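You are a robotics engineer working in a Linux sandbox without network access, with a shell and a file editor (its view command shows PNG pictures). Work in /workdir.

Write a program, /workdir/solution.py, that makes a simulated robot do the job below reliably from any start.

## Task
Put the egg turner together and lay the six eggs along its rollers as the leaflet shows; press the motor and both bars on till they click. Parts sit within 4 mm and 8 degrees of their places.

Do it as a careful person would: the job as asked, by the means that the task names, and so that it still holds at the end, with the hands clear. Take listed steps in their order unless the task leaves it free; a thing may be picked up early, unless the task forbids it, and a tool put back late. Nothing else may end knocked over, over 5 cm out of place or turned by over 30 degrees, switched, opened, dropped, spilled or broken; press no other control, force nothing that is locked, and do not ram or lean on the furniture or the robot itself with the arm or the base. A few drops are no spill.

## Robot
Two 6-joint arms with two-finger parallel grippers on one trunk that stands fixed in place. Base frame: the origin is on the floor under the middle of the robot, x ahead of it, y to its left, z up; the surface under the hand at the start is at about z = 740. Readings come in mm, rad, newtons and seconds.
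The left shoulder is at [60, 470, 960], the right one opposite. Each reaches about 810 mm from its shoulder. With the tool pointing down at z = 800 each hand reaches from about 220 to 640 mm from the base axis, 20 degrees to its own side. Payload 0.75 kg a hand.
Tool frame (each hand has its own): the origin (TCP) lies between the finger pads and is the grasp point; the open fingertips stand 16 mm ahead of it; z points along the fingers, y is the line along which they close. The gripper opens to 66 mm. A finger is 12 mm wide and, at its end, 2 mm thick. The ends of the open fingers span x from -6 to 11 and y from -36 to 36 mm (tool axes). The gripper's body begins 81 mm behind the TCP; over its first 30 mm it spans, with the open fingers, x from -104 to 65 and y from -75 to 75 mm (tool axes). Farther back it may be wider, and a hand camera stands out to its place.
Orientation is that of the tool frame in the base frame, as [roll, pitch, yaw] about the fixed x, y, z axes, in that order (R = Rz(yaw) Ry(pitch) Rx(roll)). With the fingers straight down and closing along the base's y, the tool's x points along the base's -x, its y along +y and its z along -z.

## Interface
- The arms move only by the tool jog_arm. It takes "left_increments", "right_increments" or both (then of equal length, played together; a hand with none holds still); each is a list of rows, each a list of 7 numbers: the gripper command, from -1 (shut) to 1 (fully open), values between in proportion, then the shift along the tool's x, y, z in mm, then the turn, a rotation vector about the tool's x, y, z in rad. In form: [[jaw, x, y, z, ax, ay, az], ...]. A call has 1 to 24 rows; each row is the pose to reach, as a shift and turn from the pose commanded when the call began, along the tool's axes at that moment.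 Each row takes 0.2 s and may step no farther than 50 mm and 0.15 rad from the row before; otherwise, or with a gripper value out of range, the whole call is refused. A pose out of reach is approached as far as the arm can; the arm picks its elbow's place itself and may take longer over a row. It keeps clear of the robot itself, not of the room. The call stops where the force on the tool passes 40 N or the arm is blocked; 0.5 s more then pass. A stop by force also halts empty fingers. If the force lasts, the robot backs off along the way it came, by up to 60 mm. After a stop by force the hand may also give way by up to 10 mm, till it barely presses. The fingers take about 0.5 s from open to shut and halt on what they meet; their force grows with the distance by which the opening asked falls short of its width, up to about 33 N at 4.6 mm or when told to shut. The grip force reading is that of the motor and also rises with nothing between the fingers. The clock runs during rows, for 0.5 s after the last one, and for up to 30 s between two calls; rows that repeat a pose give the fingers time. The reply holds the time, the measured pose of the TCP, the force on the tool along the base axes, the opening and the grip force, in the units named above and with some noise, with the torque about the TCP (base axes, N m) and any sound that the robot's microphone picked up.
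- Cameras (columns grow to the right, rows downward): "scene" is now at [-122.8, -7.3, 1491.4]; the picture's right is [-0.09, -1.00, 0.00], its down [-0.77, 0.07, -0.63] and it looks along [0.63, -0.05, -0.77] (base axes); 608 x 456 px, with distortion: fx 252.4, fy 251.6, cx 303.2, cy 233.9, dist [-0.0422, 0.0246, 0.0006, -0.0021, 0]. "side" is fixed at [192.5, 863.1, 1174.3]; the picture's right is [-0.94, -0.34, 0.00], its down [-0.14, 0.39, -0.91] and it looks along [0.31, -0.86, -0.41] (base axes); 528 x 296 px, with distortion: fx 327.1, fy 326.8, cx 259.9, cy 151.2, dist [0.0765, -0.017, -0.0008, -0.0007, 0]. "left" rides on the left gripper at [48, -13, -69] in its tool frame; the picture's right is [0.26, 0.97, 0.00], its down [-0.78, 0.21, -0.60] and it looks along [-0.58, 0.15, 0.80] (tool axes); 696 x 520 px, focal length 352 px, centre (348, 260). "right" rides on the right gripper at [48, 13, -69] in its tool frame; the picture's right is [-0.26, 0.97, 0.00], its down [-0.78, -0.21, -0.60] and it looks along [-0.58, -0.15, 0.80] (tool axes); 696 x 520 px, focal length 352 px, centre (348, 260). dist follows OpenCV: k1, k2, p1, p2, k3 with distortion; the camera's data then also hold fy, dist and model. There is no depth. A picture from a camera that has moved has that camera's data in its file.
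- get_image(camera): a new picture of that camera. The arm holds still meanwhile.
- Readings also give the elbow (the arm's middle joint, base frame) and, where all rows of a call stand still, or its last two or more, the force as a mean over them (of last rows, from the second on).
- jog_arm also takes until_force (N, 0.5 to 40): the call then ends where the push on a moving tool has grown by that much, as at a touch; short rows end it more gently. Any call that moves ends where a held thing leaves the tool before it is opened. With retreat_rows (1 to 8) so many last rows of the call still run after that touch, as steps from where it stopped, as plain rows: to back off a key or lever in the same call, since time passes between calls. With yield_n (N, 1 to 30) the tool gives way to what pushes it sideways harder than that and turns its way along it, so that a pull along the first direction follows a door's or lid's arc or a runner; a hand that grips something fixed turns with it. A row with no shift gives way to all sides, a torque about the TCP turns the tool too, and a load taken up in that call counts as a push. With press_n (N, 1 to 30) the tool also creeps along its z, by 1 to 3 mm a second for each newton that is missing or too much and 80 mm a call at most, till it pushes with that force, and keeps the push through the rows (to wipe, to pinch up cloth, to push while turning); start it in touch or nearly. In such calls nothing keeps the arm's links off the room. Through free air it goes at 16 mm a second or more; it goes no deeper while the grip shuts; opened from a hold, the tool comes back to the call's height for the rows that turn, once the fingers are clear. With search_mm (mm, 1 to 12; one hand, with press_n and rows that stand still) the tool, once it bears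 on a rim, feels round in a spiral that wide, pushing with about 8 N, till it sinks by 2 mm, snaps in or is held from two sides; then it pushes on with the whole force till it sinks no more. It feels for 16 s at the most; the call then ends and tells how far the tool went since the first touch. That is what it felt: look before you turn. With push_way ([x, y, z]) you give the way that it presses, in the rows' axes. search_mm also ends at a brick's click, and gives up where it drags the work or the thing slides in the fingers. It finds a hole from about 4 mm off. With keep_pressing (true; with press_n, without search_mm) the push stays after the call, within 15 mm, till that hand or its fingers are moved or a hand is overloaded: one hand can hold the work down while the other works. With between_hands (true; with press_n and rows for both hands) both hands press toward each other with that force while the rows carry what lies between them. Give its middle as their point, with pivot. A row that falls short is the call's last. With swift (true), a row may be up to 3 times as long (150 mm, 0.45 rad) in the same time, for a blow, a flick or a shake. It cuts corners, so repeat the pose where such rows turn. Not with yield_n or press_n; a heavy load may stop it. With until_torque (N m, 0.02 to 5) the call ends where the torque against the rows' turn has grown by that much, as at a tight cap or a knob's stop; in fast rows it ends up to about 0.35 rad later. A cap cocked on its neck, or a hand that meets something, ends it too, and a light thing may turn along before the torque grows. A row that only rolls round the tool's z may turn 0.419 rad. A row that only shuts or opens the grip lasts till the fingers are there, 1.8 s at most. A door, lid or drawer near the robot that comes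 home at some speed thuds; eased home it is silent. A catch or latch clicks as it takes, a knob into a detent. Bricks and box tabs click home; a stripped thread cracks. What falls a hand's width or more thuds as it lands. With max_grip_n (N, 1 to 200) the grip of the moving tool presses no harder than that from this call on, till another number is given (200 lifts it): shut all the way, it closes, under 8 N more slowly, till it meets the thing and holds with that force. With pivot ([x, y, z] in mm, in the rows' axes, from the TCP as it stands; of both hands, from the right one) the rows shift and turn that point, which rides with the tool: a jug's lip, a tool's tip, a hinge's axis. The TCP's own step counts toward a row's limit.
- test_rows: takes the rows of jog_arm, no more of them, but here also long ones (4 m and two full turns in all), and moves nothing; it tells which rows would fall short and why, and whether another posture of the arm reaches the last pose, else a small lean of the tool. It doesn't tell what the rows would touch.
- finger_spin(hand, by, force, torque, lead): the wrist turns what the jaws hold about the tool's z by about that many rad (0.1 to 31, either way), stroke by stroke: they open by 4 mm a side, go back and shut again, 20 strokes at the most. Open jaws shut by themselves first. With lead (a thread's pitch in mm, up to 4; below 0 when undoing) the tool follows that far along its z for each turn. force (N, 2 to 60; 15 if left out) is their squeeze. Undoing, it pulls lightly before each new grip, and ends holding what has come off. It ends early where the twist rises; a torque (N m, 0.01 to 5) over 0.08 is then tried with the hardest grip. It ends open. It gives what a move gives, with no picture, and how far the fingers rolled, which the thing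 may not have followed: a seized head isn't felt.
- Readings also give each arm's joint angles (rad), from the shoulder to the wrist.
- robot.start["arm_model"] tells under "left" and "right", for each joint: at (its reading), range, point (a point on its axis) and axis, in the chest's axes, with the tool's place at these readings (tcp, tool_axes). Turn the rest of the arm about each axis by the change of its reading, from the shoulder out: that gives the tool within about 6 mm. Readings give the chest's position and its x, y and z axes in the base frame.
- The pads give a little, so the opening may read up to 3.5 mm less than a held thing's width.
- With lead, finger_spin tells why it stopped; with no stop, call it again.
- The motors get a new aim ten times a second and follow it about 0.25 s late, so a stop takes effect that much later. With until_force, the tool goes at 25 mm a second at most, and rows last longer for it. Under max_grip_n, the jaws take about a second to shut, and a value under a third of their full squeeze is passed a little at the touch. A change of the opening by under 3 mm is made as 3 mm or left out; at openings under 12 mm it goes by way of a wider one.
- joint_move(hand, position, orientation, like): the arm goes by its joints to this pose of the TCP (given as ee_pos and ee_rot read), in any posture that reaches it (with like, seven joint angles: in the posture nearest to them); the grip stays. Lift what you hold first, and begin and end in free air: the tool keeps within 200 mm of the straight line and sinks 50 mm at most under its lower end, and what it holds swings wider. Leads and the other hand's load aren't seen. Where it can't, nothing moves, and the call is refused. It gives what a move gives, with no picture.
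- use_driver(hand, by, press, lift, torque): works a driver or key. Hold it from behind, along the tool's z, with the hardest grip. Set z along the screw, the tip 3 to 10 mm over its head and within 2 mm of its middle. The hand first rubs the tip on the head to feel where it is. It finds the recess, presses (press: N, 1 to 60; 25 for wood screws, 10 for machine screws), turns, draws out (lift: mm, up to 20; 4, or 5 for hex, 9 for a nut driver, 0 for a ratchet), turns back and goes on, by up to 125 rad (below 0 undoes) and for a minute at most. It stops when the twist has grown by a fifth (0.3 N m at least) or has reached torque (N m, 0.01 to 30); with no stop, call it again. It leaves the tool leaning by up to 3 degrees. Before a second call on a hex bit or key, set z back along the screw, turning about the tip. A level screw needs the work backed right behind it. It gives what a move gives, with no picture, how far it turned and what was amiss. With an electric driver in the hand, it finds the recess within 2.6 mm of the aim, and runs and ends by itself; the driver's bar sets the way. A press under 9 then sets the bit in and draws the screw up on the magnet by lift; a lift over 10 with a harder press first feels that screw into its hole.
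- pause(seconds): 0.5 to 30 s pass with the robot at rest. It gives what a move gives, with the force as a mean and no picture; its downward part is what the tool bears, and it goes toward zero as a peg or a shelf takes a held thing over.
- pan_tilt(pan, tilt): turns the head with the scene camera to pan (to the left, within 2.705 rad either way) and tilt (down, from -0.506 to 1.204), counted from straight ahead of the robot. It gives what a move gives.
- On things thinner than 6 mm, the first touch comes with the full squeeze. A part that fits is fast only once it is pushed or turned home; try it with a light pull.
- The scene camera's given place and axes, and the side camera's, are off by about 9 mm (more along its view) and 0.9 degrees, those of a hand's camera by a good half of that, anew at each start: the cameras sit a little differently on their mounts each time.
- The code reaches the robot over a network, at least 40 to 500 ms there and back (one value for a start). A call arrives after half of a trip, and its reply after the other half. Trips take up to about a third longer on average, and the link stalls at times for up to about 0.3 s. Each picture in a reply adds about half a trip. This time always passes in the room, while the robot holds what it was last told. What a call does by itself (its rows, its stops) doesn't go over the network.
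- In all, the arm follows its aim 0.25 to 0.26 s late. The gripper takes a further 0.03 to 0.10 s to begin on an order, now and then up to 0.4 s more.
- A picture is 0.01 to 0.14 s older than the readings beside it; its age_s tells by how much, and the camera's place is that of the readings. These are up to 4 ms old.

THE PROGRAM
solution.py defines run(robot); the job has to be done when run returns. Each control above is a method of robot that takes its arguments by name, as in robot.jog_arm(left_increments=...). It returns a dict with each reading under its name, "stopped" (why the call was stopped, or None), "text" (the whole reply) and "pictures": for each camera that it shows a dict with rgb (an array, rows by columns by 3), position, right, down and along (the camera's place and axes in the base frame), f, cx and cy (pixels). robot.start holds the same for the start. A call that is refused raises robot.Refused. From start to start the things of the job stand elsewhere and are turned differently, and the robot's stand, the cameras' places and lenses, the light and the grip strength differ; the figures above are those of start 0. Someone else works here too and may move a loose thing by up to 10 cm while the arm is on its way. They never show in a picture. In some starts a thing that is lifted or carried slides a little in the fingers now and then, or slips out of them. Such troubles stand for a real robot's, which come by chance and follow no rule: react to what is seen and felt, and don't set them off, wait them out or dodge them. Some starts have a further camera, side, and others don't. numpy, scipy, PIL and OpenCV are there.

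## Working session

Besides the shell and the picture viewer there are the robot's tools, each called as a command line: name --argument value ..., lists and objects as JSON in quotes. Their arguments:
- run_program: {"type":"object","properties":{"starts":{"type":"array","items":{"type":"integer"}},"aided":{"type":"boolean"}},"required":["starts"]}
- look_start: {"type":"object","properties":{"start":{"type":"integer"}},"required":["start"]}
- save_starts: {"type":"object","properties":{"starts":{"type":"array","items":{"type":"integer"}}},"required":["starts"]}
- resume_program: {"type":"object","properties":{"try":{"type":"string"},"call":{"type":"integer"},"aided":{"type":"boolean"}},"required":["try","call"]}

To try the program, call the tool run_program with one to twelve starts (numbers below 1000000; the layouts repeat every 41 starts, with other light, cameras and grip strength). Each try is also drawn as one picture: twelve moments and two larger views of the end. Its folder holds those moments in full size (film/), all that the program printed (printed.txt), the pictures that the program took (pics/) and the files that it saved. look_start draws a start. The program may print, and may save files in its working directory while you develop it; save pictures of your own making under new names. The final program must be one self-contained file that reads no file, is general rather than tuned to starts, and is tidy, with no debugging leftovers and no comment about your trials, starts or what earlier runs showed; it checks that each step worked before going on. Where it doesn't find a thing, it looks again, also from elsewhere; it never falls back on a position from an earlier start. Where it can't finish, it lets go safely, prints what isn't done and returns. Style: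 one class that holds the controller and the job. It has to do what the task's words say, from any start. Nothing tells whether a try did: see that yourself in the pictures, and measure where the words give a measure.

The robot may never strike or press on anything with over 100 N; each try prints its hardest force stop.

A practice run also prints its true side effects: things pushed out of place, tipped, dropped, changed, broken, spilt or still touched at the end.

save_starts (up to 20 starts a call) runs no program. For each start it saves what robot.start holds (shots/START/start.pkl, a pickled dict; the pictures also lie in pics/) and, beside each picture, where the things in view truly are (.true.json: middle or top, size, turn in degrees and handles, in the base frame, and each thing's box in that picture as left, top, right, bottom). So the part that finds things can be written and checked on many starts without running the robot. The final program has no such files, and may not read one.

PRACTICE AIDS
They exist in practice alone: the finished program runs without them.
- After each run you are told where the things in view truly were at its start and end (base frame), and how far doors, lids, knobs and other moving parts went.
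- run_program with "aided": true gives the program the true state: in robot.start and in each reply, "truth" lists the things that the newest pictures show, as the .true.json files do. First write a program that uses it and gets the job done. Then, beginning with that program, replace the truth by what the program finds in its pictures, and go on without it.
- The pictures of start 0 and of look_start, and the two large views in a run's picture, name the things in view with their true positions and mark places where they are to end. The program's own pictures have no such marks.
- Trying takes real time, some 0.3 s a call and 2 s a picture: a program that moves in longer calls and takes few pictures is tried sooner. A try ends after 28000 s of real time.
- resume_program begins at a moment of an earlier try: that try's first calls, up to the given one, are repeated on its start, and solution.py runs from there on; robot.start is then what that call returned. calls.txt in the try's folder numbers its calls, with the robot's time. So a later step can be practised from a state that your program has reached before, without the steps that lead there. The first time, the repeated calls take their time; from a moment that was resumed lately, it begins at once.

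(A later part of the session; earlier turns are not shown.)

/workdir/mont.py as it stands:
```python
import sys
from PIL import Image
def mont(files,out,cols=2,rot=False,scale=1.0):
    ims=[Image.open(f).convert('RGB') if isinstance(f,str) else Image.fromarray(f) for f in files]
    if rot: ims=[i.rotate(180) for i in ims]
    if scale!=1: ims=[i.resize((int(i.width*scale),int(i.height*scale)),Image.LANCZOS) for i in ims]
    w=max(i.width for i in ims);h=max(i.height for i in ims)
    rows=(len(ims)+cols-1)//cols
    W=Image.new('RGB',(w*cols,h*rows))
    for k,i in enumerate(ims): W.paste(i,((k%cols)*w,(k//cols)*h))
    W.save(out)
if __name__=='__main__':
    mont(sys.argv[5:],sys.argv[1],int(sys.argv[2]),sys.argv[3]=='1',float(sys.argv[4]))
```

View /workdir/v/o2.png

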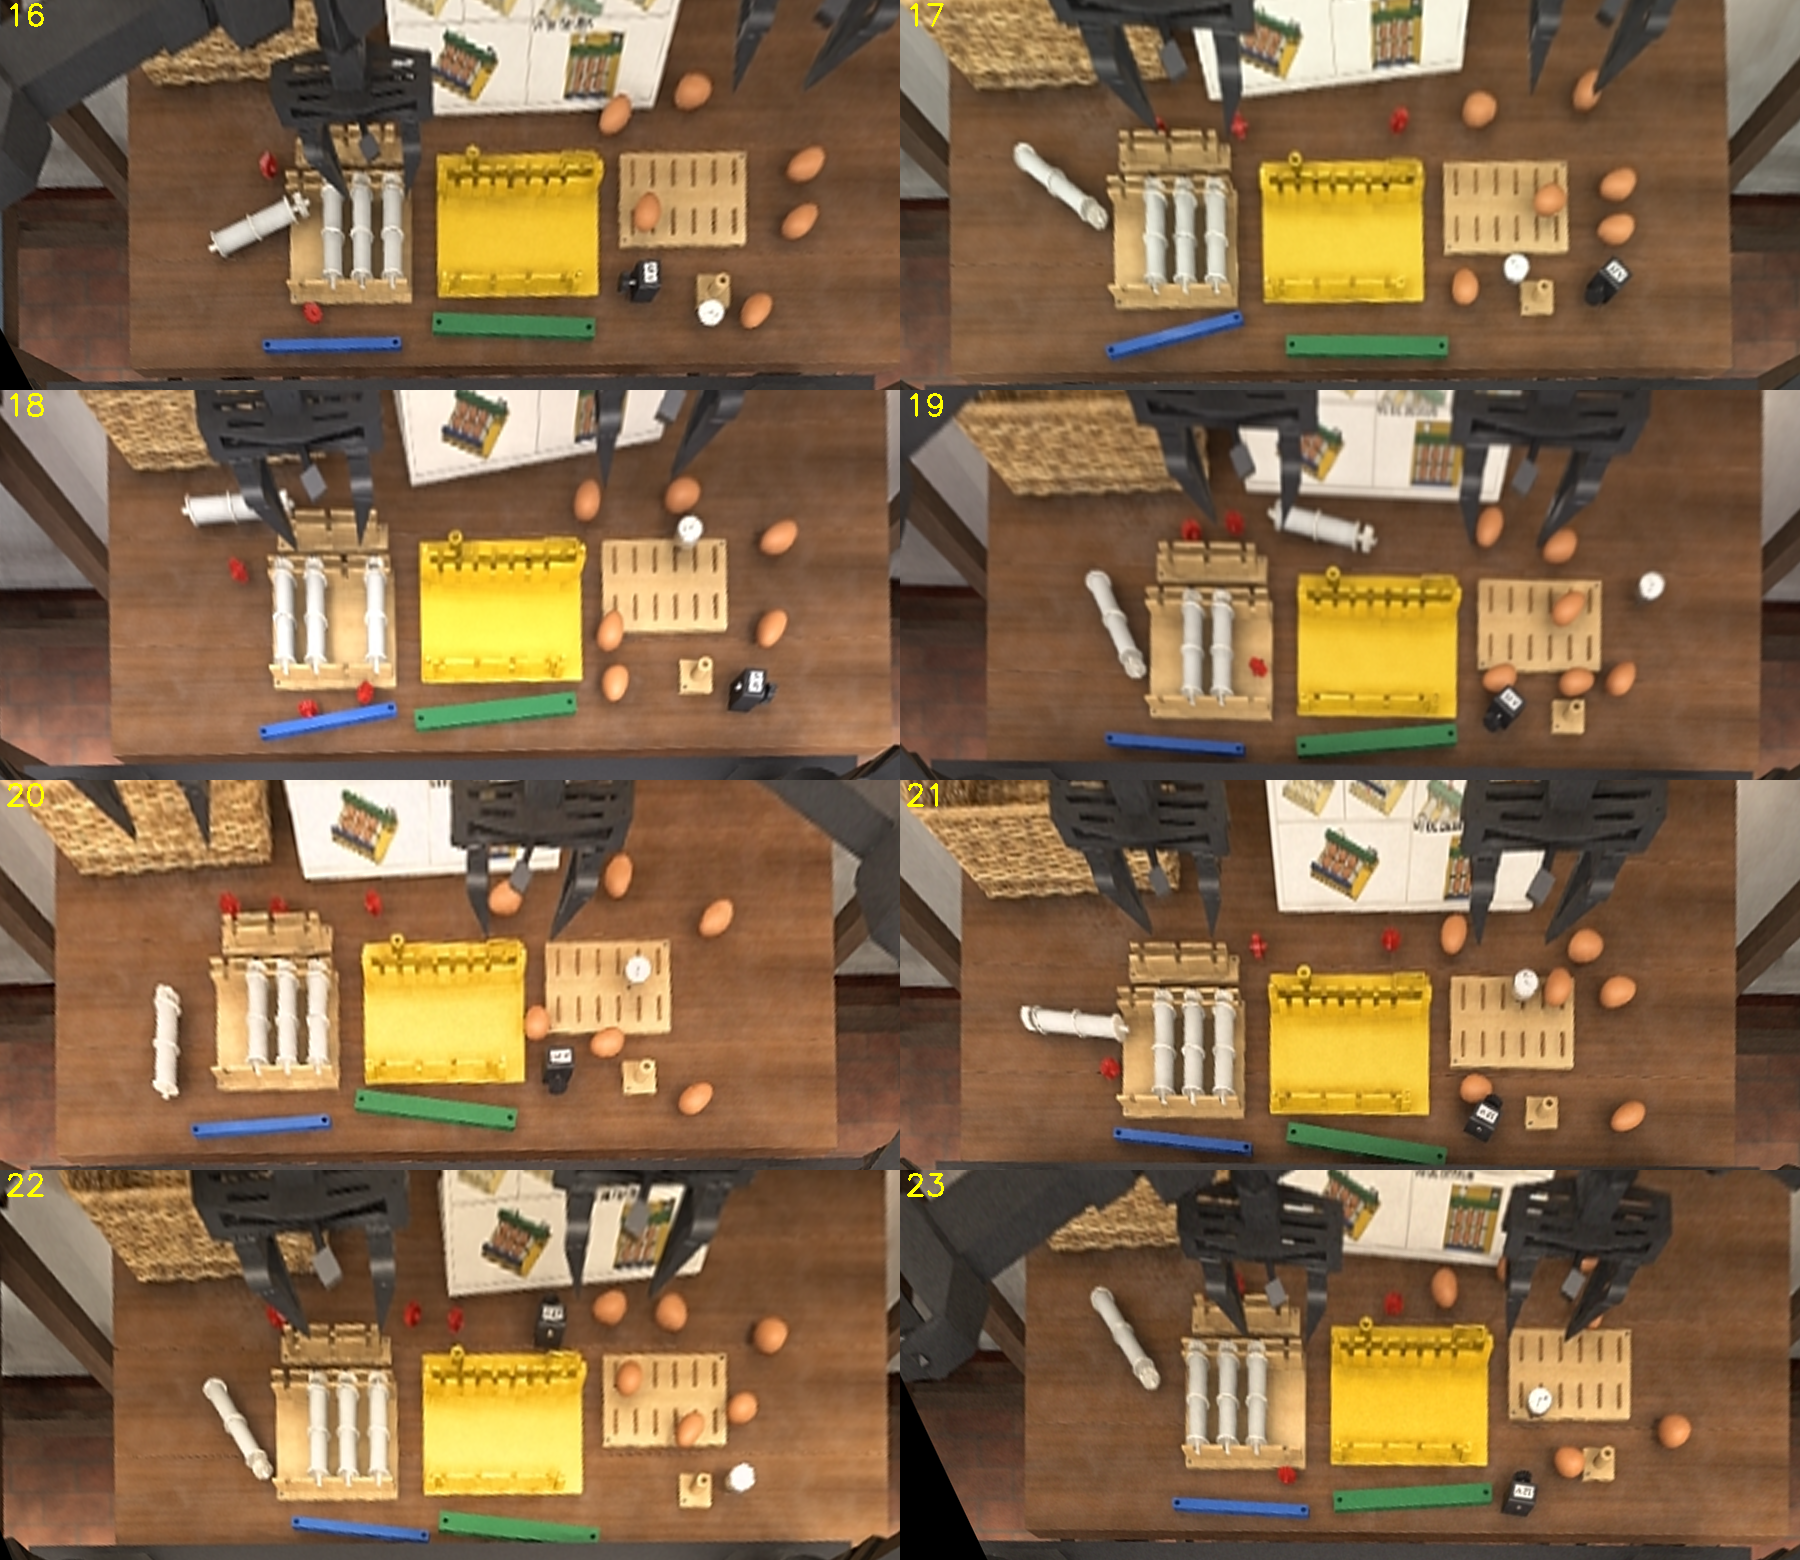

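```bash
cd /workdir; cat > kin.py <<'EOF'
import numpy as np
from scipy.spatial.transform import Rotation as Rot
SH={'left':np.array([60.,470,960]),'right':np.array([60.,-470,960])}
L1=np.hypot(300,60);A1=np.arctan2(60,300);L2=300.;L3=199.7
def rz(a): c,s=np.cos(a),np.sin(a); return np.array([[c,-s,0],[s,c,0],[0,0,1]])
def ry(a): c,s=np.cos(a),np.sin(a); return np.array([[c,0,s],[0,1,0],[-s,0,c]])
def rx(a): c,s=np.cos(a),np.sin(a); return np.array([[1,0,0],[0,c,-s],[0,s,c]])
def fk(hand,q):
    s=1 if hand=='right' else -1
    R=rz(s*q[0])@ry(q[1]); e=SH[hand]+R@np.array([60,0,300.])
    R=R@ry(q[3]); w=e+R[:,2]*L2
    R=R@rz(s*q[4])@ry(q[5])@rz(s*q[6])
    return w+R[:,2]*L3,R,e,w
def ik(hand,p,R,reach=604):
    s=1 if hand=='right' else -1
    w=np.asarray(p)-R[:,2]*L3-SH[hand]; d=np.linalg.norm(w)
    if d>reach or d<150: return None
    q0=np.arctan2(w[1],w[0]); phi=np.arctan2(np.hypot(w[0],w[1]),w[2])
    a=np.arccos((L1*L1+d*d-L2*L2)/(2*L1*d)); b=np.arccos((L2*L2+d*d-L1*L1)/(2*L2*d))
    q1=phi-a-A1; q3=phi+b-q1
    M=(rz(q0)@ry(q1+q3)).T@R
    q5=np.arccos(np.clip(M[2,2],-1,1)); q4=np.arctan2(M[1,2],M[0,2]); q6=np.arctan2(M[2,1],-M[2,0])
    return np.array([s*q0,q1,0,q3,s*q4,q5,s*q6])
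CAMP={'left':np.array([48,-13,-69.]),'right':np.array([48,13,-69.])}
if __name__=='__main__':
    import pickle
    for i in range(4):
        d=pickle.load(open(f'shots/{i}/start.pkl','rb'))
        for h in ('left','right'):
            m=d['arm_model'][h]; p,R,e,w=fk(h,m['at'])
            print(h,np.round(p-np.array(m['tcp'])-[0,0,960],2),np.round(R.T-np.array(m['tool_axes']),3).ravel(), np.round(ik(h,p,R)-m['at'],4))
            c=d['pictures'][h]; Rt=Rot.from_euler('xyz',d[h+'_ee_rot']).as_matrix()
            print('   ',np.round(Rt.T@(c['position']-d[h+'_ee_pos']),2),np.round(np.array([c['right'],c['down'],c['along']])@Rt,4).ravel(),c['f'],c['cx'],c['cy'],c['rgb'].shape, d['chest position'], d['pictures']['scene']['f'],list(d['pictures']))
EOF
python3 kin.py; python3 -c "
import pickle
for i in range(40):
    d=pickle.load(open(f'shots/{i}/start.pkl','rb')); p=d['pictures']
    print(i,p['left']['f'],p['right']['f'],p['scene']['f'],p['scene']['position'],d['head pan, tilt'],'side' in p, d['left_ee_pos'],d['right_ee_pos'])
"
```

```text
left [ 0.25 -0.26  0.  ] [ 0.     0.001  0.001  0.001 -0.     0.    -0.001  0.    -0.   ] [-0.  0.  0.  0. -0. -0. -0.]
    [ 49.35 -12.82 -69.85] [ 2.564e-01  9.665e-01 -4.000e-04 -7.752e-01  2.055e-01 -5.972e-01
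 -5.773e-01  1.534e-01  8.020e-01] 352.0 348.0 260.0 (520, 696, 3) [0.1, -0.2, 959.8] 252.4 ['scene', 'right', 'left', 'side']
right [ 0.16  0.31 -0.13] [ 0.    -0.001  0.001 -0.001  0.     0.    -0.001  0.    -0.   ] [-0. -0.  0.  0. -0. -0. -0.]
    [ 48.17  13.34 -69.91] [-2.564e-01  9.666e-01  7.000e-04 -7.757e-01 -2.055e-01 -5.967e-01
 -5.767e-01 -1.536e-01  8.025e-01] 352.0 348.0 260.0 (520, 696, 3) [0.1, -0.2, 959.8] 252.4 ['scene', 'right', 'left', 'side']
left [ 0.08 -0.3  -0.21] [ 0.     0.001  0.001  0.001  0.     0.    -0.001  0.    -0.   ] [ 0. -0.  0.  0.  0. -0.  0.]
    [ 49.51 -12.34 -69.69] [ 2.566e-01  9.666e-01 -7.000e-04 -7.749e-01  2.054e-01 -5.977e-01
 -5.776e-01  1.539e-01  8.017e-01] 352.0 348.0 260.0 (520, 696, 3) [0.1, -0.3, 960.2] 309.9 ['scene', 'right', 'left', 'side']
right [ 0.35  0.07 -0.05] [-0.    -0.001  0.001 -0.001 -0.     0.    -0.001 -0.    -0.   ] [-0. -0.  0. -0. -0.  0. -0.]
    [ 48.48  13.06 -69.94] [-2.548e-01  9.670e-01 -4.000e-04 -7.759e-01 -2.047e-01 -5.968e-01
 -5.772e-01 -1.517e-01  8.024e-01] 352.0 348.0 260.0 (520, 696, 3) [0.1, -0.3, 960.2] 309.9 ['scene', 'right', 'left', 'side']
left [ 0.22 -0.37 -0.08] [ 0.     0.001  0.001  0.001  0.    -0.    -0.001 -0.    -0.   ] [ 0.  0.  0. -0.  0.  0.  0.]
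    [ 49.61 -12.64 -69.89] [ 0.2562  0.9666  0.001  -0.7757  0.2063 -0.5964 -0.5767  0.1519  0.8027] 352.0 348.0 260.0 (520, 696, 3) [0.0, 0.2, 959.7] 329.7 ['scene', 'right', 'left', 'side']
right [ 0.16  0.34 -0.03] [ 0.    -0.001  0.001 -0.001 -0.    -0.    -0.001 -0.    -0.   ] [ 0. -0.  0.  0.  0. -0.  0.]
    [ 48.4   13.32 -69.95] [-0.2545  0.967   0.0017 -0.7761 -0.2031 -0.5969 -0.577  -0.1533  0.8023] 352.0 348.0 260.0 (520, 696, 3) [0.0, 0.2, 959.7] 329.7 ['scene', 'right', 'left', 'side']
left [ 0.22 -0.38  0.01] [ 0.     0.001  0.001  0.001  0.     0.    -0.001  0.    -0.   ] [ 0.  0.  0.  0.  0. -0.  0.]
    [ 49.83 -12.83 -70.29] [ 0.2569  0.9665  0.0013 -0.7752  0.2069 -0.5969 -0.5773  0.1522  0.8023] 352.0 348.0 260.0 (520, 696, 3) [0.1, 0.1, 960.0] 257.9 ['scene', 'right', 'left', 'side']
right [ 0.23  0.37 -0.03] [ 0.    -0.001  0.001 -0.001  0.     0.    -0.001 -0.    -0.   ] [ 0. -0.  0.  0. -0. -0.  0.]
    [ 48.14  13.19 -69.9 ] [-0.2557  0.9667  0.0012 -0.7757 -0.2045 -0.5971 -0.577  -0.1536  0.8022] 352.0 348.0 260.0 (520, 696, 3) [0.1, 0.1, 960.0] 257.9 ['scene', 'right', 'left', 'side']
0 352.0 352.0 252.4 [-122.8   -7.3 1491.4] [-0.087, 0.883] True [359.1, 214.3, 1049.3] [342.2, -89.0, 977.5]
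1 352.0 352.0 309.9 [-137.4  -21.2 1478.2] [-0.297, 1.051] True [353.8, 25.1, 1031.2] [427.5, -381.4, 1066.4]
2 352.0 352.0 329.7 [-1.179e+02  6.000e-01  1.498e+03] [0.007, 0.808] True [329.0, 130.2, 991.8] [321.8, -149.1, 1042.9]
3 352.0 352.0 257.9 [-131.2   -3.2 1468.8] [-0.042, 1.068] True [264.4, 120.7, 1069.2] [320.2, -151.7, 1059.7]
4 352.0 352.0 272.3 [-124.4   -3.6 1489.1] [-0.044, 0.911] True [324.9, 140.3, 1021.6] [329.7, -128.4, 1009.2]
5 352.0 352.0 254.0 [-1.1630e+02 -1.5000e+00  1.5004e+03] [-0.017, 0.78] True [336.2, 110.6, 982.1] [311.8, -168.3, 1052.4]
6 352.0 352.0 308.4 [-116.5   -6.8 1500.6] [-0.075, 0.778] True [353.5, 28.2, 1000.4] [401.5, -314.0, 1011.5]
7 352.0 352.0 246.0 [-133.9   19.7 1481.1] [0.264, 1.012] True [421.3, 350.1, 1032.7] [349.7, -54.9, 990.7]
8 352.0 352.0 297.2 [-127.5  -10.3 1486. ] [-0.129, 0.949] True [345.7, 77.8, 1032.0] [371.7, -191.9, 987.6]
9 352.0 352.0 250.8 [-135.3   -6.8 1477.5] [-0.094, 1.061] True [386.2, 160.7, 974.6] [380.9, -171.6, 978.3]
10 352.0 352.0 303.5 [-126.6  -17.7 1488.6] [-0.218, 0.918] True [279.1, 78.9, 1068.2] [322.8, -146.0, 1030.9]
11 352.0 352.0 318.8 [-119.8   -2.6 1495.3] [-0.03, 0.838] True [392.2, 144.5, 953.9] [339.0, -101.6, 1043.1]
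12 352.0 352.0 270.5 [-125.2   -3.5 1488.1] [-0.042, 0.923] True [352.4, 226.8, 1057.0] [274.0, -96.8, 1072.3]
13 352.0 352.0 258.5 [-120.5   -6.  1494.4] [-0.07, 0.848] True [342.0, 91.4, 1018.0] [324.8, -141.4, 1052.6]
14 352.0 352.0 255.5 [-126.    -3.9 1487.1] [-0.049, 0.935] True [377.8, 179.9, 993.0] [340.3, -95.7, 992.2]
15 352.0 352.0 257.5 [-125.1  -15.6 1490. ] [-0.188, 0.901] True [280.1, 74.5, 1065.8] [326.9, -262.1, 1062.4]
16 352.0 352.0 273.3 [-120.5  -15.5 1496.2] [-0.178, 0.827] True [342.7, 88.8, 976.8] [369.1, -307.5, 1059.9]
17 352.0 352.0 268.1 [-127.8   -7.  1485.2] [-0.089, 0.96] True [326.3, 139.4, 1059.5] [404.3, -233.4, 1026.2]
18 352.0 352.0 286.8 [-136.6   -4.4 1476.2] [-0.063, 1.079] True [333.7, 120.0, 1015.4] [363.9, -205.5, 1041.6]
19 352.0 352.0 300.1 [-125.3   -3.7 1488. ] [-0.045, 0.925] True [339.8, 101.3, 1042.0] [316.8, -158.7, 1049.6]
20 352.0 352.0 253.1 [-130.7    6.6 1482. ] [0.087, 1.0] True [379.0, 256.0, 1074.6] [343.8, -83.8, 1016.5]
21 352.0 352.0 309.0 [-129.3    4.1 1483.3] [0.052, 0.983] True [371.6, 192.5, 999.6] [313.6, -165.7, 1053.9]
22 352.0 352.0 259.4 [-129.   -18.4 1486. ] [-0.232, 0.949] True [276.5, 89.8, 1080.5] [309.3, -172.7, 1074.8]
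23 352.0 352.0 327.9 [-118.5  -12.4 1498.3] [-0.14, 0.805] True [345.7, 77.1, 1000.6] [355.1, -221.6, 999.9]
24 352.0 352.0 257.4 [-123.2  -10.7 1491.4] [-0.127, 0.883] True [270.4, 106.3, 1068.4] [441.6, -249.8, 975.3]
25 352.0 352.0 247.2 [-130.1   -9.3 1482.9] [-0.12, 0.988] True [340.5, 97.6, 983.7] [358.0, -265.2, 991.9]
26 352.0 352.0 335.1 [-128.5  -11.5 1485.1] [-0.145, 0.962] True [348.0, 65.3, 994.3] [389.4, -285.8, 979.3]
27 352.0 352.0 270.7 [-124.6   -8.9 1489.3] [-0.108, 0.909] True [353.1, 224.0, 1023.7] [281.7, -70.2, 1068.4]
28 352.0 352.0 300.8 [-1.3300e+02 -1.4000e+00  1.4794e+03] [-0.019, 1.035] True [432.2, 314.9, 998.6] [334.6, -115.0, 1017.2]
29 352.0 352.0 330.6 [-127.7   -7.8 1485.5] [-0.098, 0.956] True [372.8, 189.9, 1024.9] [278.0, -80.8, 1050.2]
30 352.0 352.0 283.7 [-126.8    6.3 1486.3] [0.079, 0.946] True [327.4, 135.0, 999.1] [324.7, -141.6, 1046.0]
31 352.0 352.0 246.3 [-1.2470e+02  4.0000e-01  1.4886e+03] [0.003, 0.916] True [353.1, 225.0, 1036.5] [280.8, -73.5, 1072.9]
32 352.0 352.0 266.6 [-130.6    3.9 1482. ] [0.051, 1.0] True [279.0, 80.6, 1050.4] [374.4, -185.8, 1004.0]
33 352.0 352.0 286.6 [-125.4    9.6 1488.5] [0.115, 0.92] True [373.4, 188.2, 994.1] [349.3, -56.7, 990.5]
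34 352.0 352.0 259.2 [-128.1   -1.8 1484.6] [-0.023, 0.967] True [317.8, 156.6, 1042.2] [330.5, -126.7, 1034.3]
35 352.0 352.0 276.8 [-122.    -2.7 1492.2] [-0.031, 0.874] True [260.6, 128.5, 1078.7] [382.3, -169.2, 983.6]
36 352.0 352.0 273.7 [-116.8    9.9 1500.6] [0.11, 0.778] True [364.3, 264.5, 1004.0] [382.6, -639.9, 1059.9]
37 352.0 352.0 292.8 [-117.5   -7.8 1499.2] [-0.086, 0.794] True [347.7, 67.3, 1030.9] [418.1, -315.2, 1024.0]
38 352.0 352.0 308.1 [-118.9    7.  1496.9] [0.079, 0.82] True [272.6, 100.6, 1073.5] [269.6, -107.1, 1074.1]
39 352.0 352.0 272.8 [-119.8   -8.9 1495.7] [-0.103, 0.834] True [343.8, 83.4, 997.2] [416.8, -215.9, 976.3]
```

```bash
cd /workdir; cat > devlib.py <<'EOF'
import sys; sys.path.insert(0,'/workdir')
import numpy as np, pickle
from kin import *
def tool(tilt,az,cam_az):
    """fingers lean by tilt (deg) toward azimuth az; camera side (tool x) toward cam_az before leaning"""
    t,a,c=np.radians([tilt,az,cam_az])
    R0=np.array([[np.cos(c),np.sin(c),0],[np.sin(c),-np.cos(c),0],[0,0,-1]]).T
    R0[:,1]=np.cross(R0[:,2],R0[:,0])
    return Rot.from_rotvec(np.array([np.sin(a),-np.cos(a),0])*t).as_matrix()@R0
def radial(hand,p): 
    d=np.asarray(p)[:2]-SH[hand][:2]; return np.degrees(np.arctan2(d[1],d[0]))
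def ok(hand,p,R):
    q=ik(hand,p,R,598)
    return q is not None and q[1]<1.2 and abs(q[6])<3.0 and q[5]<2.1 and abs(q[4])<3
def jm(robot,hand,p,R):
    q=ik(hand,p,R)
    try:
        return robot.joint_move(hand=hand, position=list(map(float,p)), orientation=list(map(float,Rot.from_matrix(R).as_euler('xyz'))),like=list(map(float,q)))
    except robot.Refused as e:
        print('refused',hand,p,e)
EOF
cat > solution.py <<'EOF'
import sys; sys.path.insert(0,'/workdir')
from devlib import *
def run(robot):
    out=[]
    def shot(h,p,R,tag):
        p=np.array(p,float)
        if not ok(h,p,R): print('skip',tag,p); return
        r=jm(robot,h,p,R)
        if r is None: return
        r=robot.pause(seconds=0.5)
        g=robot.get_image(camera=h)
        out.append(dict(tag=tag,hand=h,cmd=(p,R),read=r,pic=g['pictures'][h]))
    jm(robot,'left',[300,350,1000],tool(0,0,180))
    y0=-150
    h='right'
    for p,t in [((450,y0,930),0),((500,y0,900),10)]:
        for ca in (180,120,240): shot(h,p,tool(t,radial(h,p),ca),'over')
    for dy in (-110,-55,0,55,110):
        p=(550,y0+dy,830); 
        t=10 if dy<50 else 25
        shot(h,p,tool(t,radial(h,p),180),'far')
    for dy in (110,55,0,-55,-110):
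        p=(400,y0+dy,830); shot(h,p,tool(0,0,180),'near')
    for dy in (-110,-55,0,55,110):
        p=(350,y0+dy,830); shot(h,p,tool(0,0,0),'nearback')
    for dy in (110,55,0,-55,-110):
        p=(520,y0+dy,830); t=10 if dy<50 else 25
        shot(h,p,tool(t,radial(h,p),0),'farback')
    for dy in (-110,-40,30,100):
        p=(490,y0+dy,815); shot(h,p,tool(35,0,180),'farlow')
    for x in (540,380):
        for dy in (-140,-40,60):
            p=(x,y0+dy,825); shot(h,p,tool(20,70,270),'sidel')
    for x in (380,540):
        for dy in (80,-20,-110):
            p=(x,y0+dy,825); shot(h,p,tool(15 if dy>0 else 0,radial(h,p),80),'sider')
    pickle.dump(out,open('survey.pkl','wb'))
EOF
```

```text
(no output)
```

run_program --starts '[1]'

```text
start 1: the program ran to its end; ended at 155 s after 127 calls; force stops 0; side effects: none; picture: runs/004_start1/film.png
truly, at the start (base frame, mm): egg roller middle [443.0, 197.0, 768.0], turned -90.0 degrees; egg roller middle [443.0, 148.0, 768.0], turned -90.0 degrees; egg roller middle [443.0, 101.0, 768.0], turned -90.0 degrees; egg roller middle [443.0, 52.0, 768.0], turned -90.0 degrees; idler gear middle [655.0, 84.0, 753.0], turned -90.0 degrees; idler gear middle [344.0, 256.0, 753.0], turned 14.0 degrees; idler gear middle [394.0, 276.0, 753.0], turned 40.0 degrees; dial thermometer middle [384.0, -377.0, 758.0], turned -51.0 degrees; pullet egg middle [633.0, -118.0, 760.0], turned 64.0 degrees; pullet egg middle [290.0, -391.0, 760.0], turned -75.0 degrees; pullet egg middle [645.0, -343.0, 760.0], turned 176.0 degrees; pullet egg middle [578.0, -342.0, 768.0], turned -173.0 degrees; pullet egg middle [327.0, -556.0, 760.0], turned -61.0 degrees; pullet egg middle [613.0, -432.0, 759.0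], turned -10.0 degrees; turner motor middle [413.0, -610.0, 761.0], turned -73.0 degrees; wide gear bar middle [308.0, -176.0, 747.0], turned -86.0 degrees
truly, at the end (base frame, mm): egg roller middle [443.0, 197.0, 768.0], turned -90.0 degrees; egg roller middle [443.0, 148.0, 768.0], turned -90.0 degrees; egg roller middle [443.0, 101.0, 768.0], turned -90.0 degrees; egg roller middle [443.0, 52.0, 768.0], turned -90.0 degrees; idler gear middle [655.0, 84.0, 753.0], turned -90.0 degrees; idler gear middle [344.0, 256.0, 753.0], turned 14.0 degrees; idler gear middle [394.0, 276.0, 753.0], turned 40.0 degrees; dial thermometer middle [384.0, -377.0, 758.0], turned -51.0 degrees; pullet egg middle [633.0, -118.0, 760.0], turned 64.0 degrees; pullet egg middle [290.0, -391.0, 760.0], turned -75.0 degrees; pullet egg middle [645.0, -343.0, 760.0], turned 176.0 degrees; pullet egg middle [578.0, -342.0, 768.0], turned -173.0 degrees; pullet egg middle [327.0, -556.0, 760.0], turned -61.0 degrees; pullet egg middle [613.0, -432.0, 759.0], turned -10.0 degrees; turner motor middle [413.0, -610.0, 761.0], turned -73.0 degrees; wide gear bar middle [308.0, -176.0, 747.0], turned -86.0 degrees
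```

```bash
cd /workdir; cat runs/004_start1/printed.txt; cp runs/004_start1/survey.pkl s1.pkl; python3 -c "
import pickle,numpy as np,cv2
from mont import mont
S=pickle.load(open('s1.pkl','rb'))
ims=[]
for i,s in enumerate(S):
    im=s['pic']['rgb'].copy(); cv2.putText(im,str(i)+s['tag'],(5,25),0,1,(255,255,255),2); ims.append(im)
print(len(ims))
mont(ims,'v/a.png',7,scale=0.4)
"
```

```text
42
```

View /workdir/v/a.png

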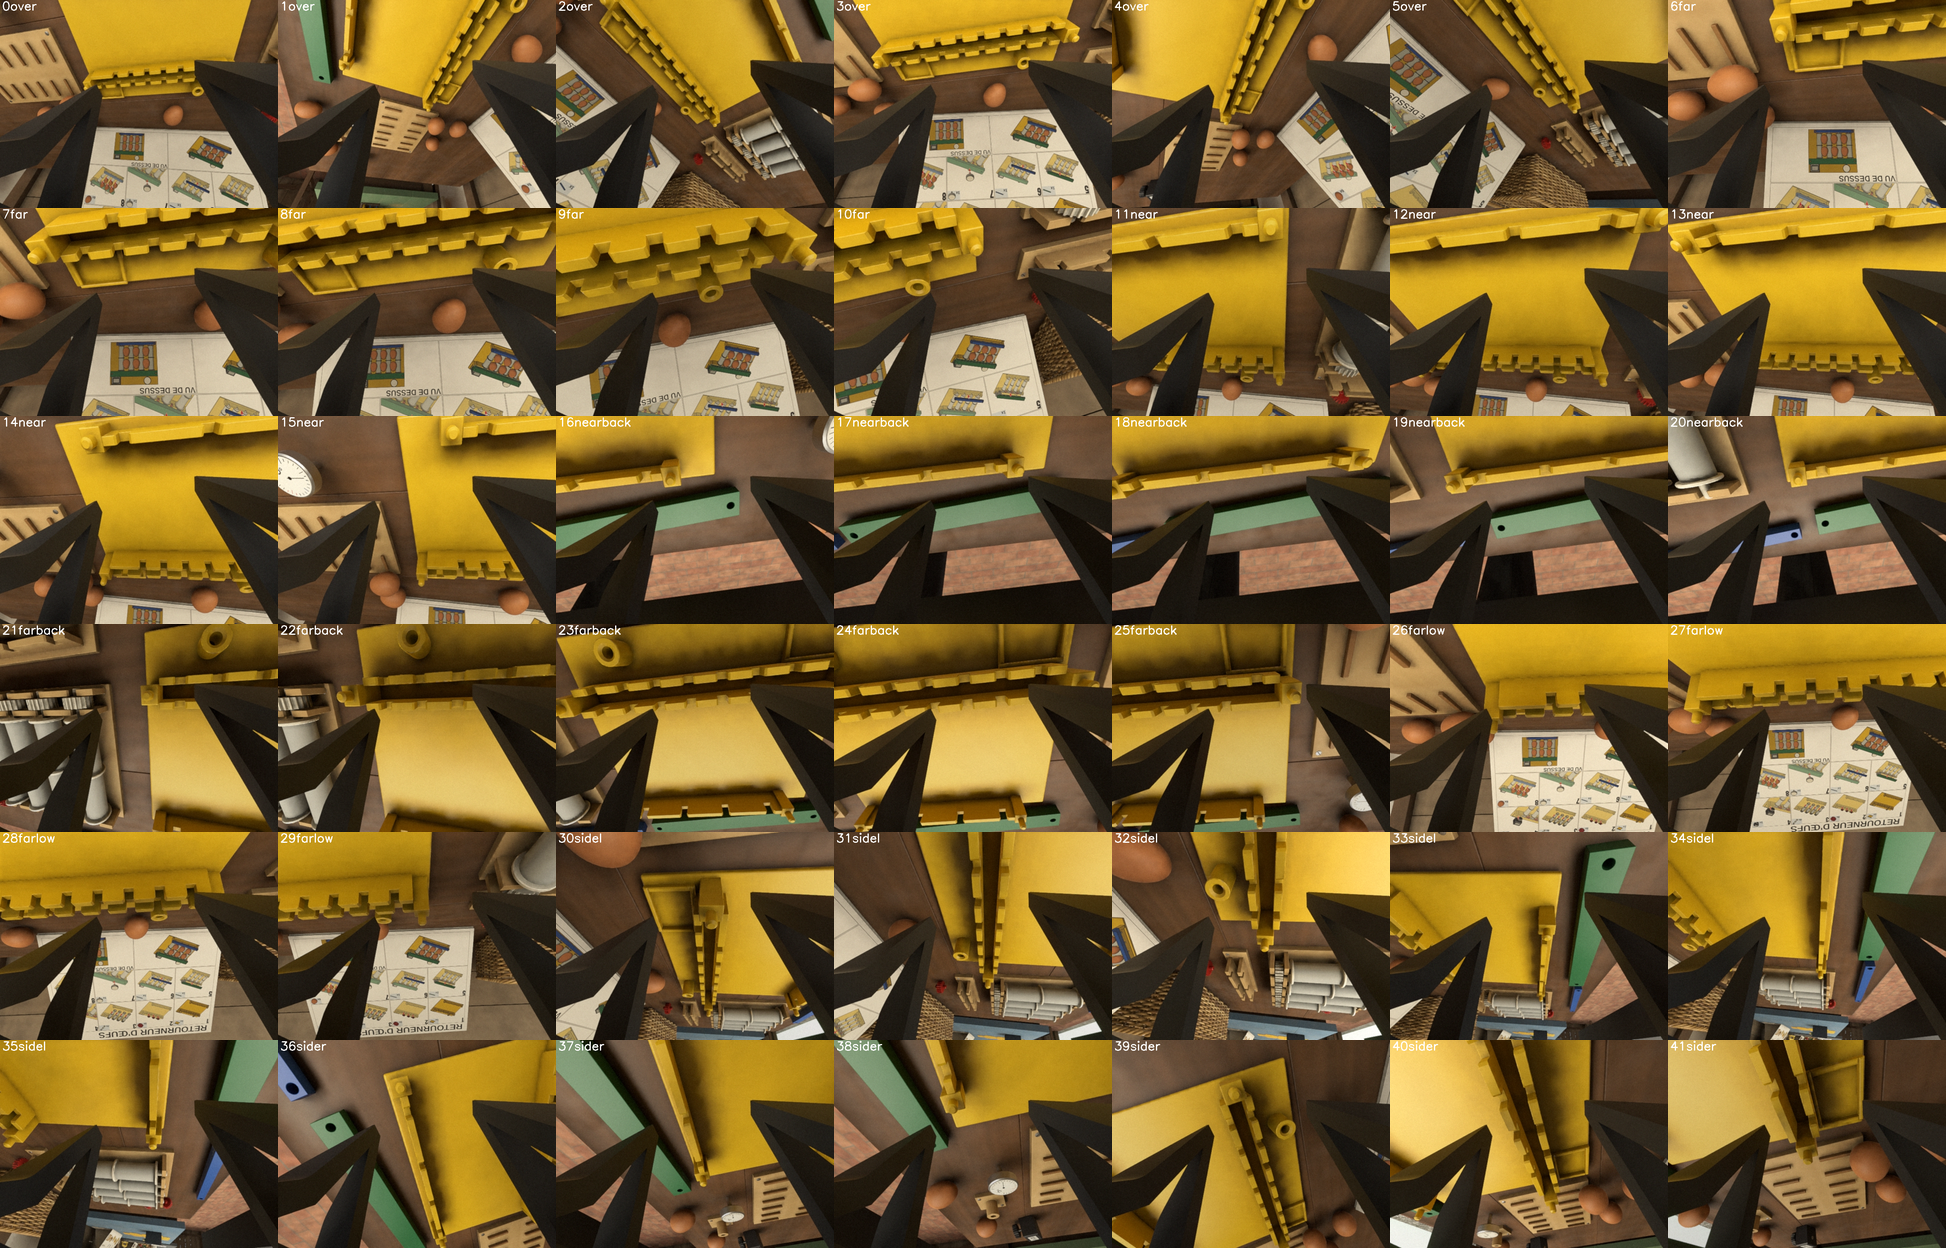

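```bash
cd /workdir; cat > show.py <<'EOF'
import pickle,numpy as np,cv2,sys
from mont import mont
def show(S,idx,out='v/a.png',cols=2,scale=1.3,gamma=0.8):
    ims=[]
    for i in idx:
        im=(255*(S[i]['pic']['rgb']/255.)**gamma).astype(np.uint8); cv2.putText(im,str(i),(5,25),0,0.8,(255,255,255),2); ims.append(im)
    mont(ims,out,cols,scale=scale)
if __name__=='__main__':
    show(pickle.load(open(sys.argv[1],'rb')),[int(a) for a in sys.argv[4:]],cols=int(sys.argv[2]),scale=float(sys.argv[3]))
EOF
python3 show.py s1.pkl 2 1.3 7 9 14 24
```

```text
(no output)
```

View /workdir/v/a.png

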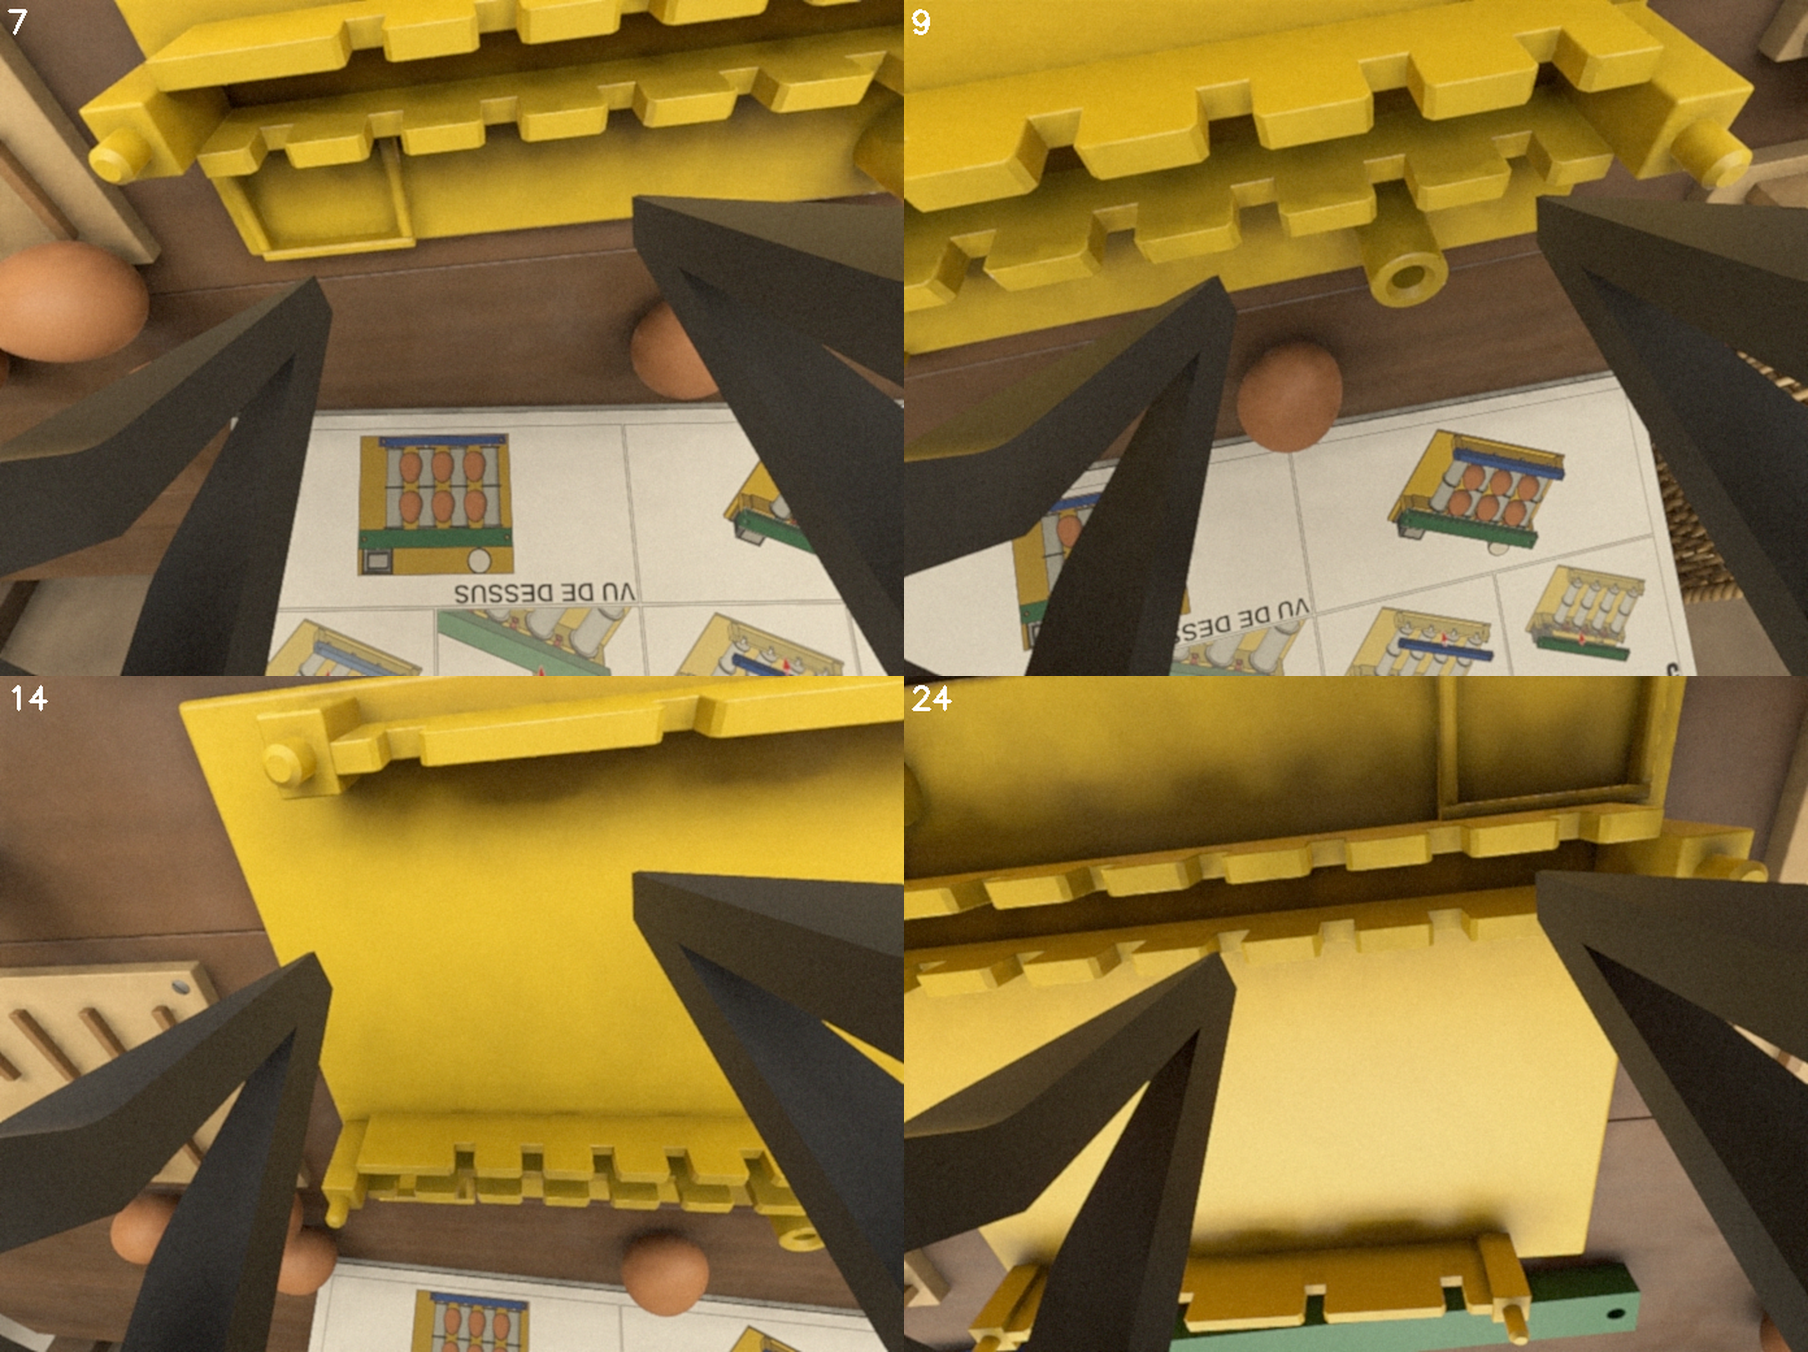

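```bash
cd /workdir; cat > solution.py <<'EOF'
import sys; sys.path.insert(0,'/workdir')
from devlib import *
def run(robot):
    out=[]
    def shot(h,p,R,tag):
        p=np.array(p,float)
        if not ok(h,p,R): print('skip',tag,p); return
        r=jm(robot,h,p,R)
        if r is None: return
        r=robot.pause(seconds=0.5)
        g=robot.get_image(camera=h)
        out.append(dict(tag=tag,hand=h,cmd=(p,R),read=r,pic=g['pictures'][h]))
    def around(h,c,tag,zt,views):
        c=np.array(c,float)
        for tilt,az,ca in views:
            R=tool(tilt,az,ca)
            cam=CAMP[h]; d=-cam/np.linalg.norm(cam)+np.array([0.25,0,0.18]); d/=np.linalg.norm(d)
            dw=R@d; L=(zt+(R@cam)[2]-c[2])/-dw[2]
            p=c-dw*L-R@cam
            shot(h,p,R,tag)
    V=[(0,0,180),(0,0,120),(0,0,60),(0,0,0),(0,0,-60),(0,0,-120),(35,0,180),(35,-50,130),(35,50,230)]
    around('left',(488,473,758),'roller',815,V)
    around('left',(450,400,758),'rollerend',810,V[:6])
    around('left',(530,545,758),'rollerend2',810,V[:6])
    around('left',(580,412,752),'gearflop',800,V)
    around('left',(622,167,753),'gear',815,V+[(25,-30,180),(25,-30,90),(25,-30,270),(25,-30,0)])
    around('left',(280,250,747),'blue',810,V[:6])
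    around('left',(280,340,747),'blue2',810,V[:6])
    jm(robot,'left',[300,350,1000],tool(0,0,180))
    around('right',(332,-231,761),'motor',815,V)
    around('right',(485,-336,770),'thermo',815,V)
    around('right',(375,-399,760),'egg',815,V[:3])
    around('right',(294,-100,750),'green',815,V[:6])
    jm(robot,'right',[450,-200,950],tool(0,0,180))
    for p,t in [((680,-110,860),45),((700,-110,900),50),((720,-130,940),55),((680,-60,900),50)]:
        shot('right',p,tool(t,20,180),'leaf')
    pickle.dump(out,open('survey.pkl','wb'))
EOF
```

```text
(no output)
```

run_program --starts '[2]'

```text
start 2: the program ran to its end; ended at 237 s after 224 calls; force stops 14, the hardest at 65 N; side effects: none; picture: runs/005_start2/film.png
truly, at the start (base frame, mm): egg roller middle [488.0, 473.0, 758.0], turned 62.0 degrees; egg roller middle [443.0, 298.0, 768.0], turned -90.0 degrees; egg roller middle [443.0, 251.0, 768.0], turned -90.0 degrees; egg roller middle [443.0, 202.0, 768.0], turned -90.0 degrees; idler gear middle [580.0, 412.0, 752.0], turned 75.0 degrees; idler gear middle [624.0, 87.0, 753.0], turned -116.0 degrees; idler gear middle [622.0, 167.0, 753.0], turned -127.0 degrees; dial thermometer middle [485.0, -336.0, 766.0], turned 165.0 degrees; pullet egg middle [652.0, -112.0, 760.0], turned 155.0 degrees; pullet egg middle [482.0, -483.0, 760.0], turned 156.0 degrees; pullet egg middle [375.0, -399.0, 760.0], turned 82.0 degrees; pullet egg middle [694.0, -351.0, 760.0], turned 76.0 degrees; pullet egg middle [497.0, -207.0, 767.0], turned -140.0 degrees; pullet egg middle [463.0, -402.0, 760.0], turned 98.0 degrees; turner motor middle [332.0, -231.0, 761.0], turned 42.0 degrees; wide gear bar middle [294.0, 11.0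, 747.0], turned -91.0 degrees
truly, at the end (base frame, mm): egg roller middle [437.0, 484.0, 758.0], turned 90.0 degrees; egg roller middle [437.0, 305.0, 779.0], turned -81.0 degrees; egg roller middle [443.0, 251.0, 768.0], turned -90.0 degrees; egg roller middle [443.0, 202.0, 768.0], turned -90.0 degrees; idler gear middle [551.0, 452.0, 752.0], turned -10.0 degrees; idler gear middle [624.0, 87.0, 753.0], turned -116.0 degrees; idler gear middle [622.0, 167.0, 753.0], turned -127.0 degrees; dial thermometer middle [507.0, -357.0, 761.0], turned 146.0 degrees; pullet egg middle [652.0, -112.0, 760.0], turned 155.0 degrees; pullet egg middle [482.0, -483.0, 760.0], turned 156.0 degrees; pullet egg middle [360.0, -428.0, 759.0], turned 153.0 degrees; pullet egg middle [694.0, -351.0, 760.0], turned 76.0 degrees; pullet egg middle [497.0, -207.0, 767.0], turned -140.0 degrees; pullet egg middle [463.0, -402.0, 760.0], turned 98.0 degrees; turner motor middle [337.0, -234.0, 761.0], turned 41.0 degrees; wide gear bar middle [294.0, 11.0, 747.0], turned -91.0 degrees
skip roller [479.95791477 479.42840945 815.        ]
skip roller [454.44561624 465.19345786 815.        ]
skip gearflop [569.103778   417.04066591 800.        ]
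skip gear [628.45645369 159.80062193 815.        ]
skip gear [618.99338254 157.80885805 815.        ]
skip gear [612.53692885 165.00823612 815.        ]
skip gear [615.54354631 174.19937807 815.        ]
skip gear [625.00661746 176.19114195 815.        ]
skip gear [631.46307115 168.99176388 815.        ]
skip gear [603.13567118 130.49138981 815.        ]
skip green [ 297.88291397 -108.59851423  815.        ]
skip leaf [680. -60. 900.]
```

```bash
cd /workdir; cp runs/005_start2/survey.pkl s2.pkl; python3 -c "
import pickle,numpy as np,cv2
from mont import mont
S=pickle.load(open('s2.pkl','rb'))
ims=[]
for i,s in enumerate(S):
    im=s['pic']['rgb'].copy(); cv2.putText(im,str(i)+s['tag'],(5,35),0,1.4,(255,255,255),3); ims.append(im)
print(len(ims))
mont(ims,'v/a.png',9,scale=0.3)
"
```

```text
74
```

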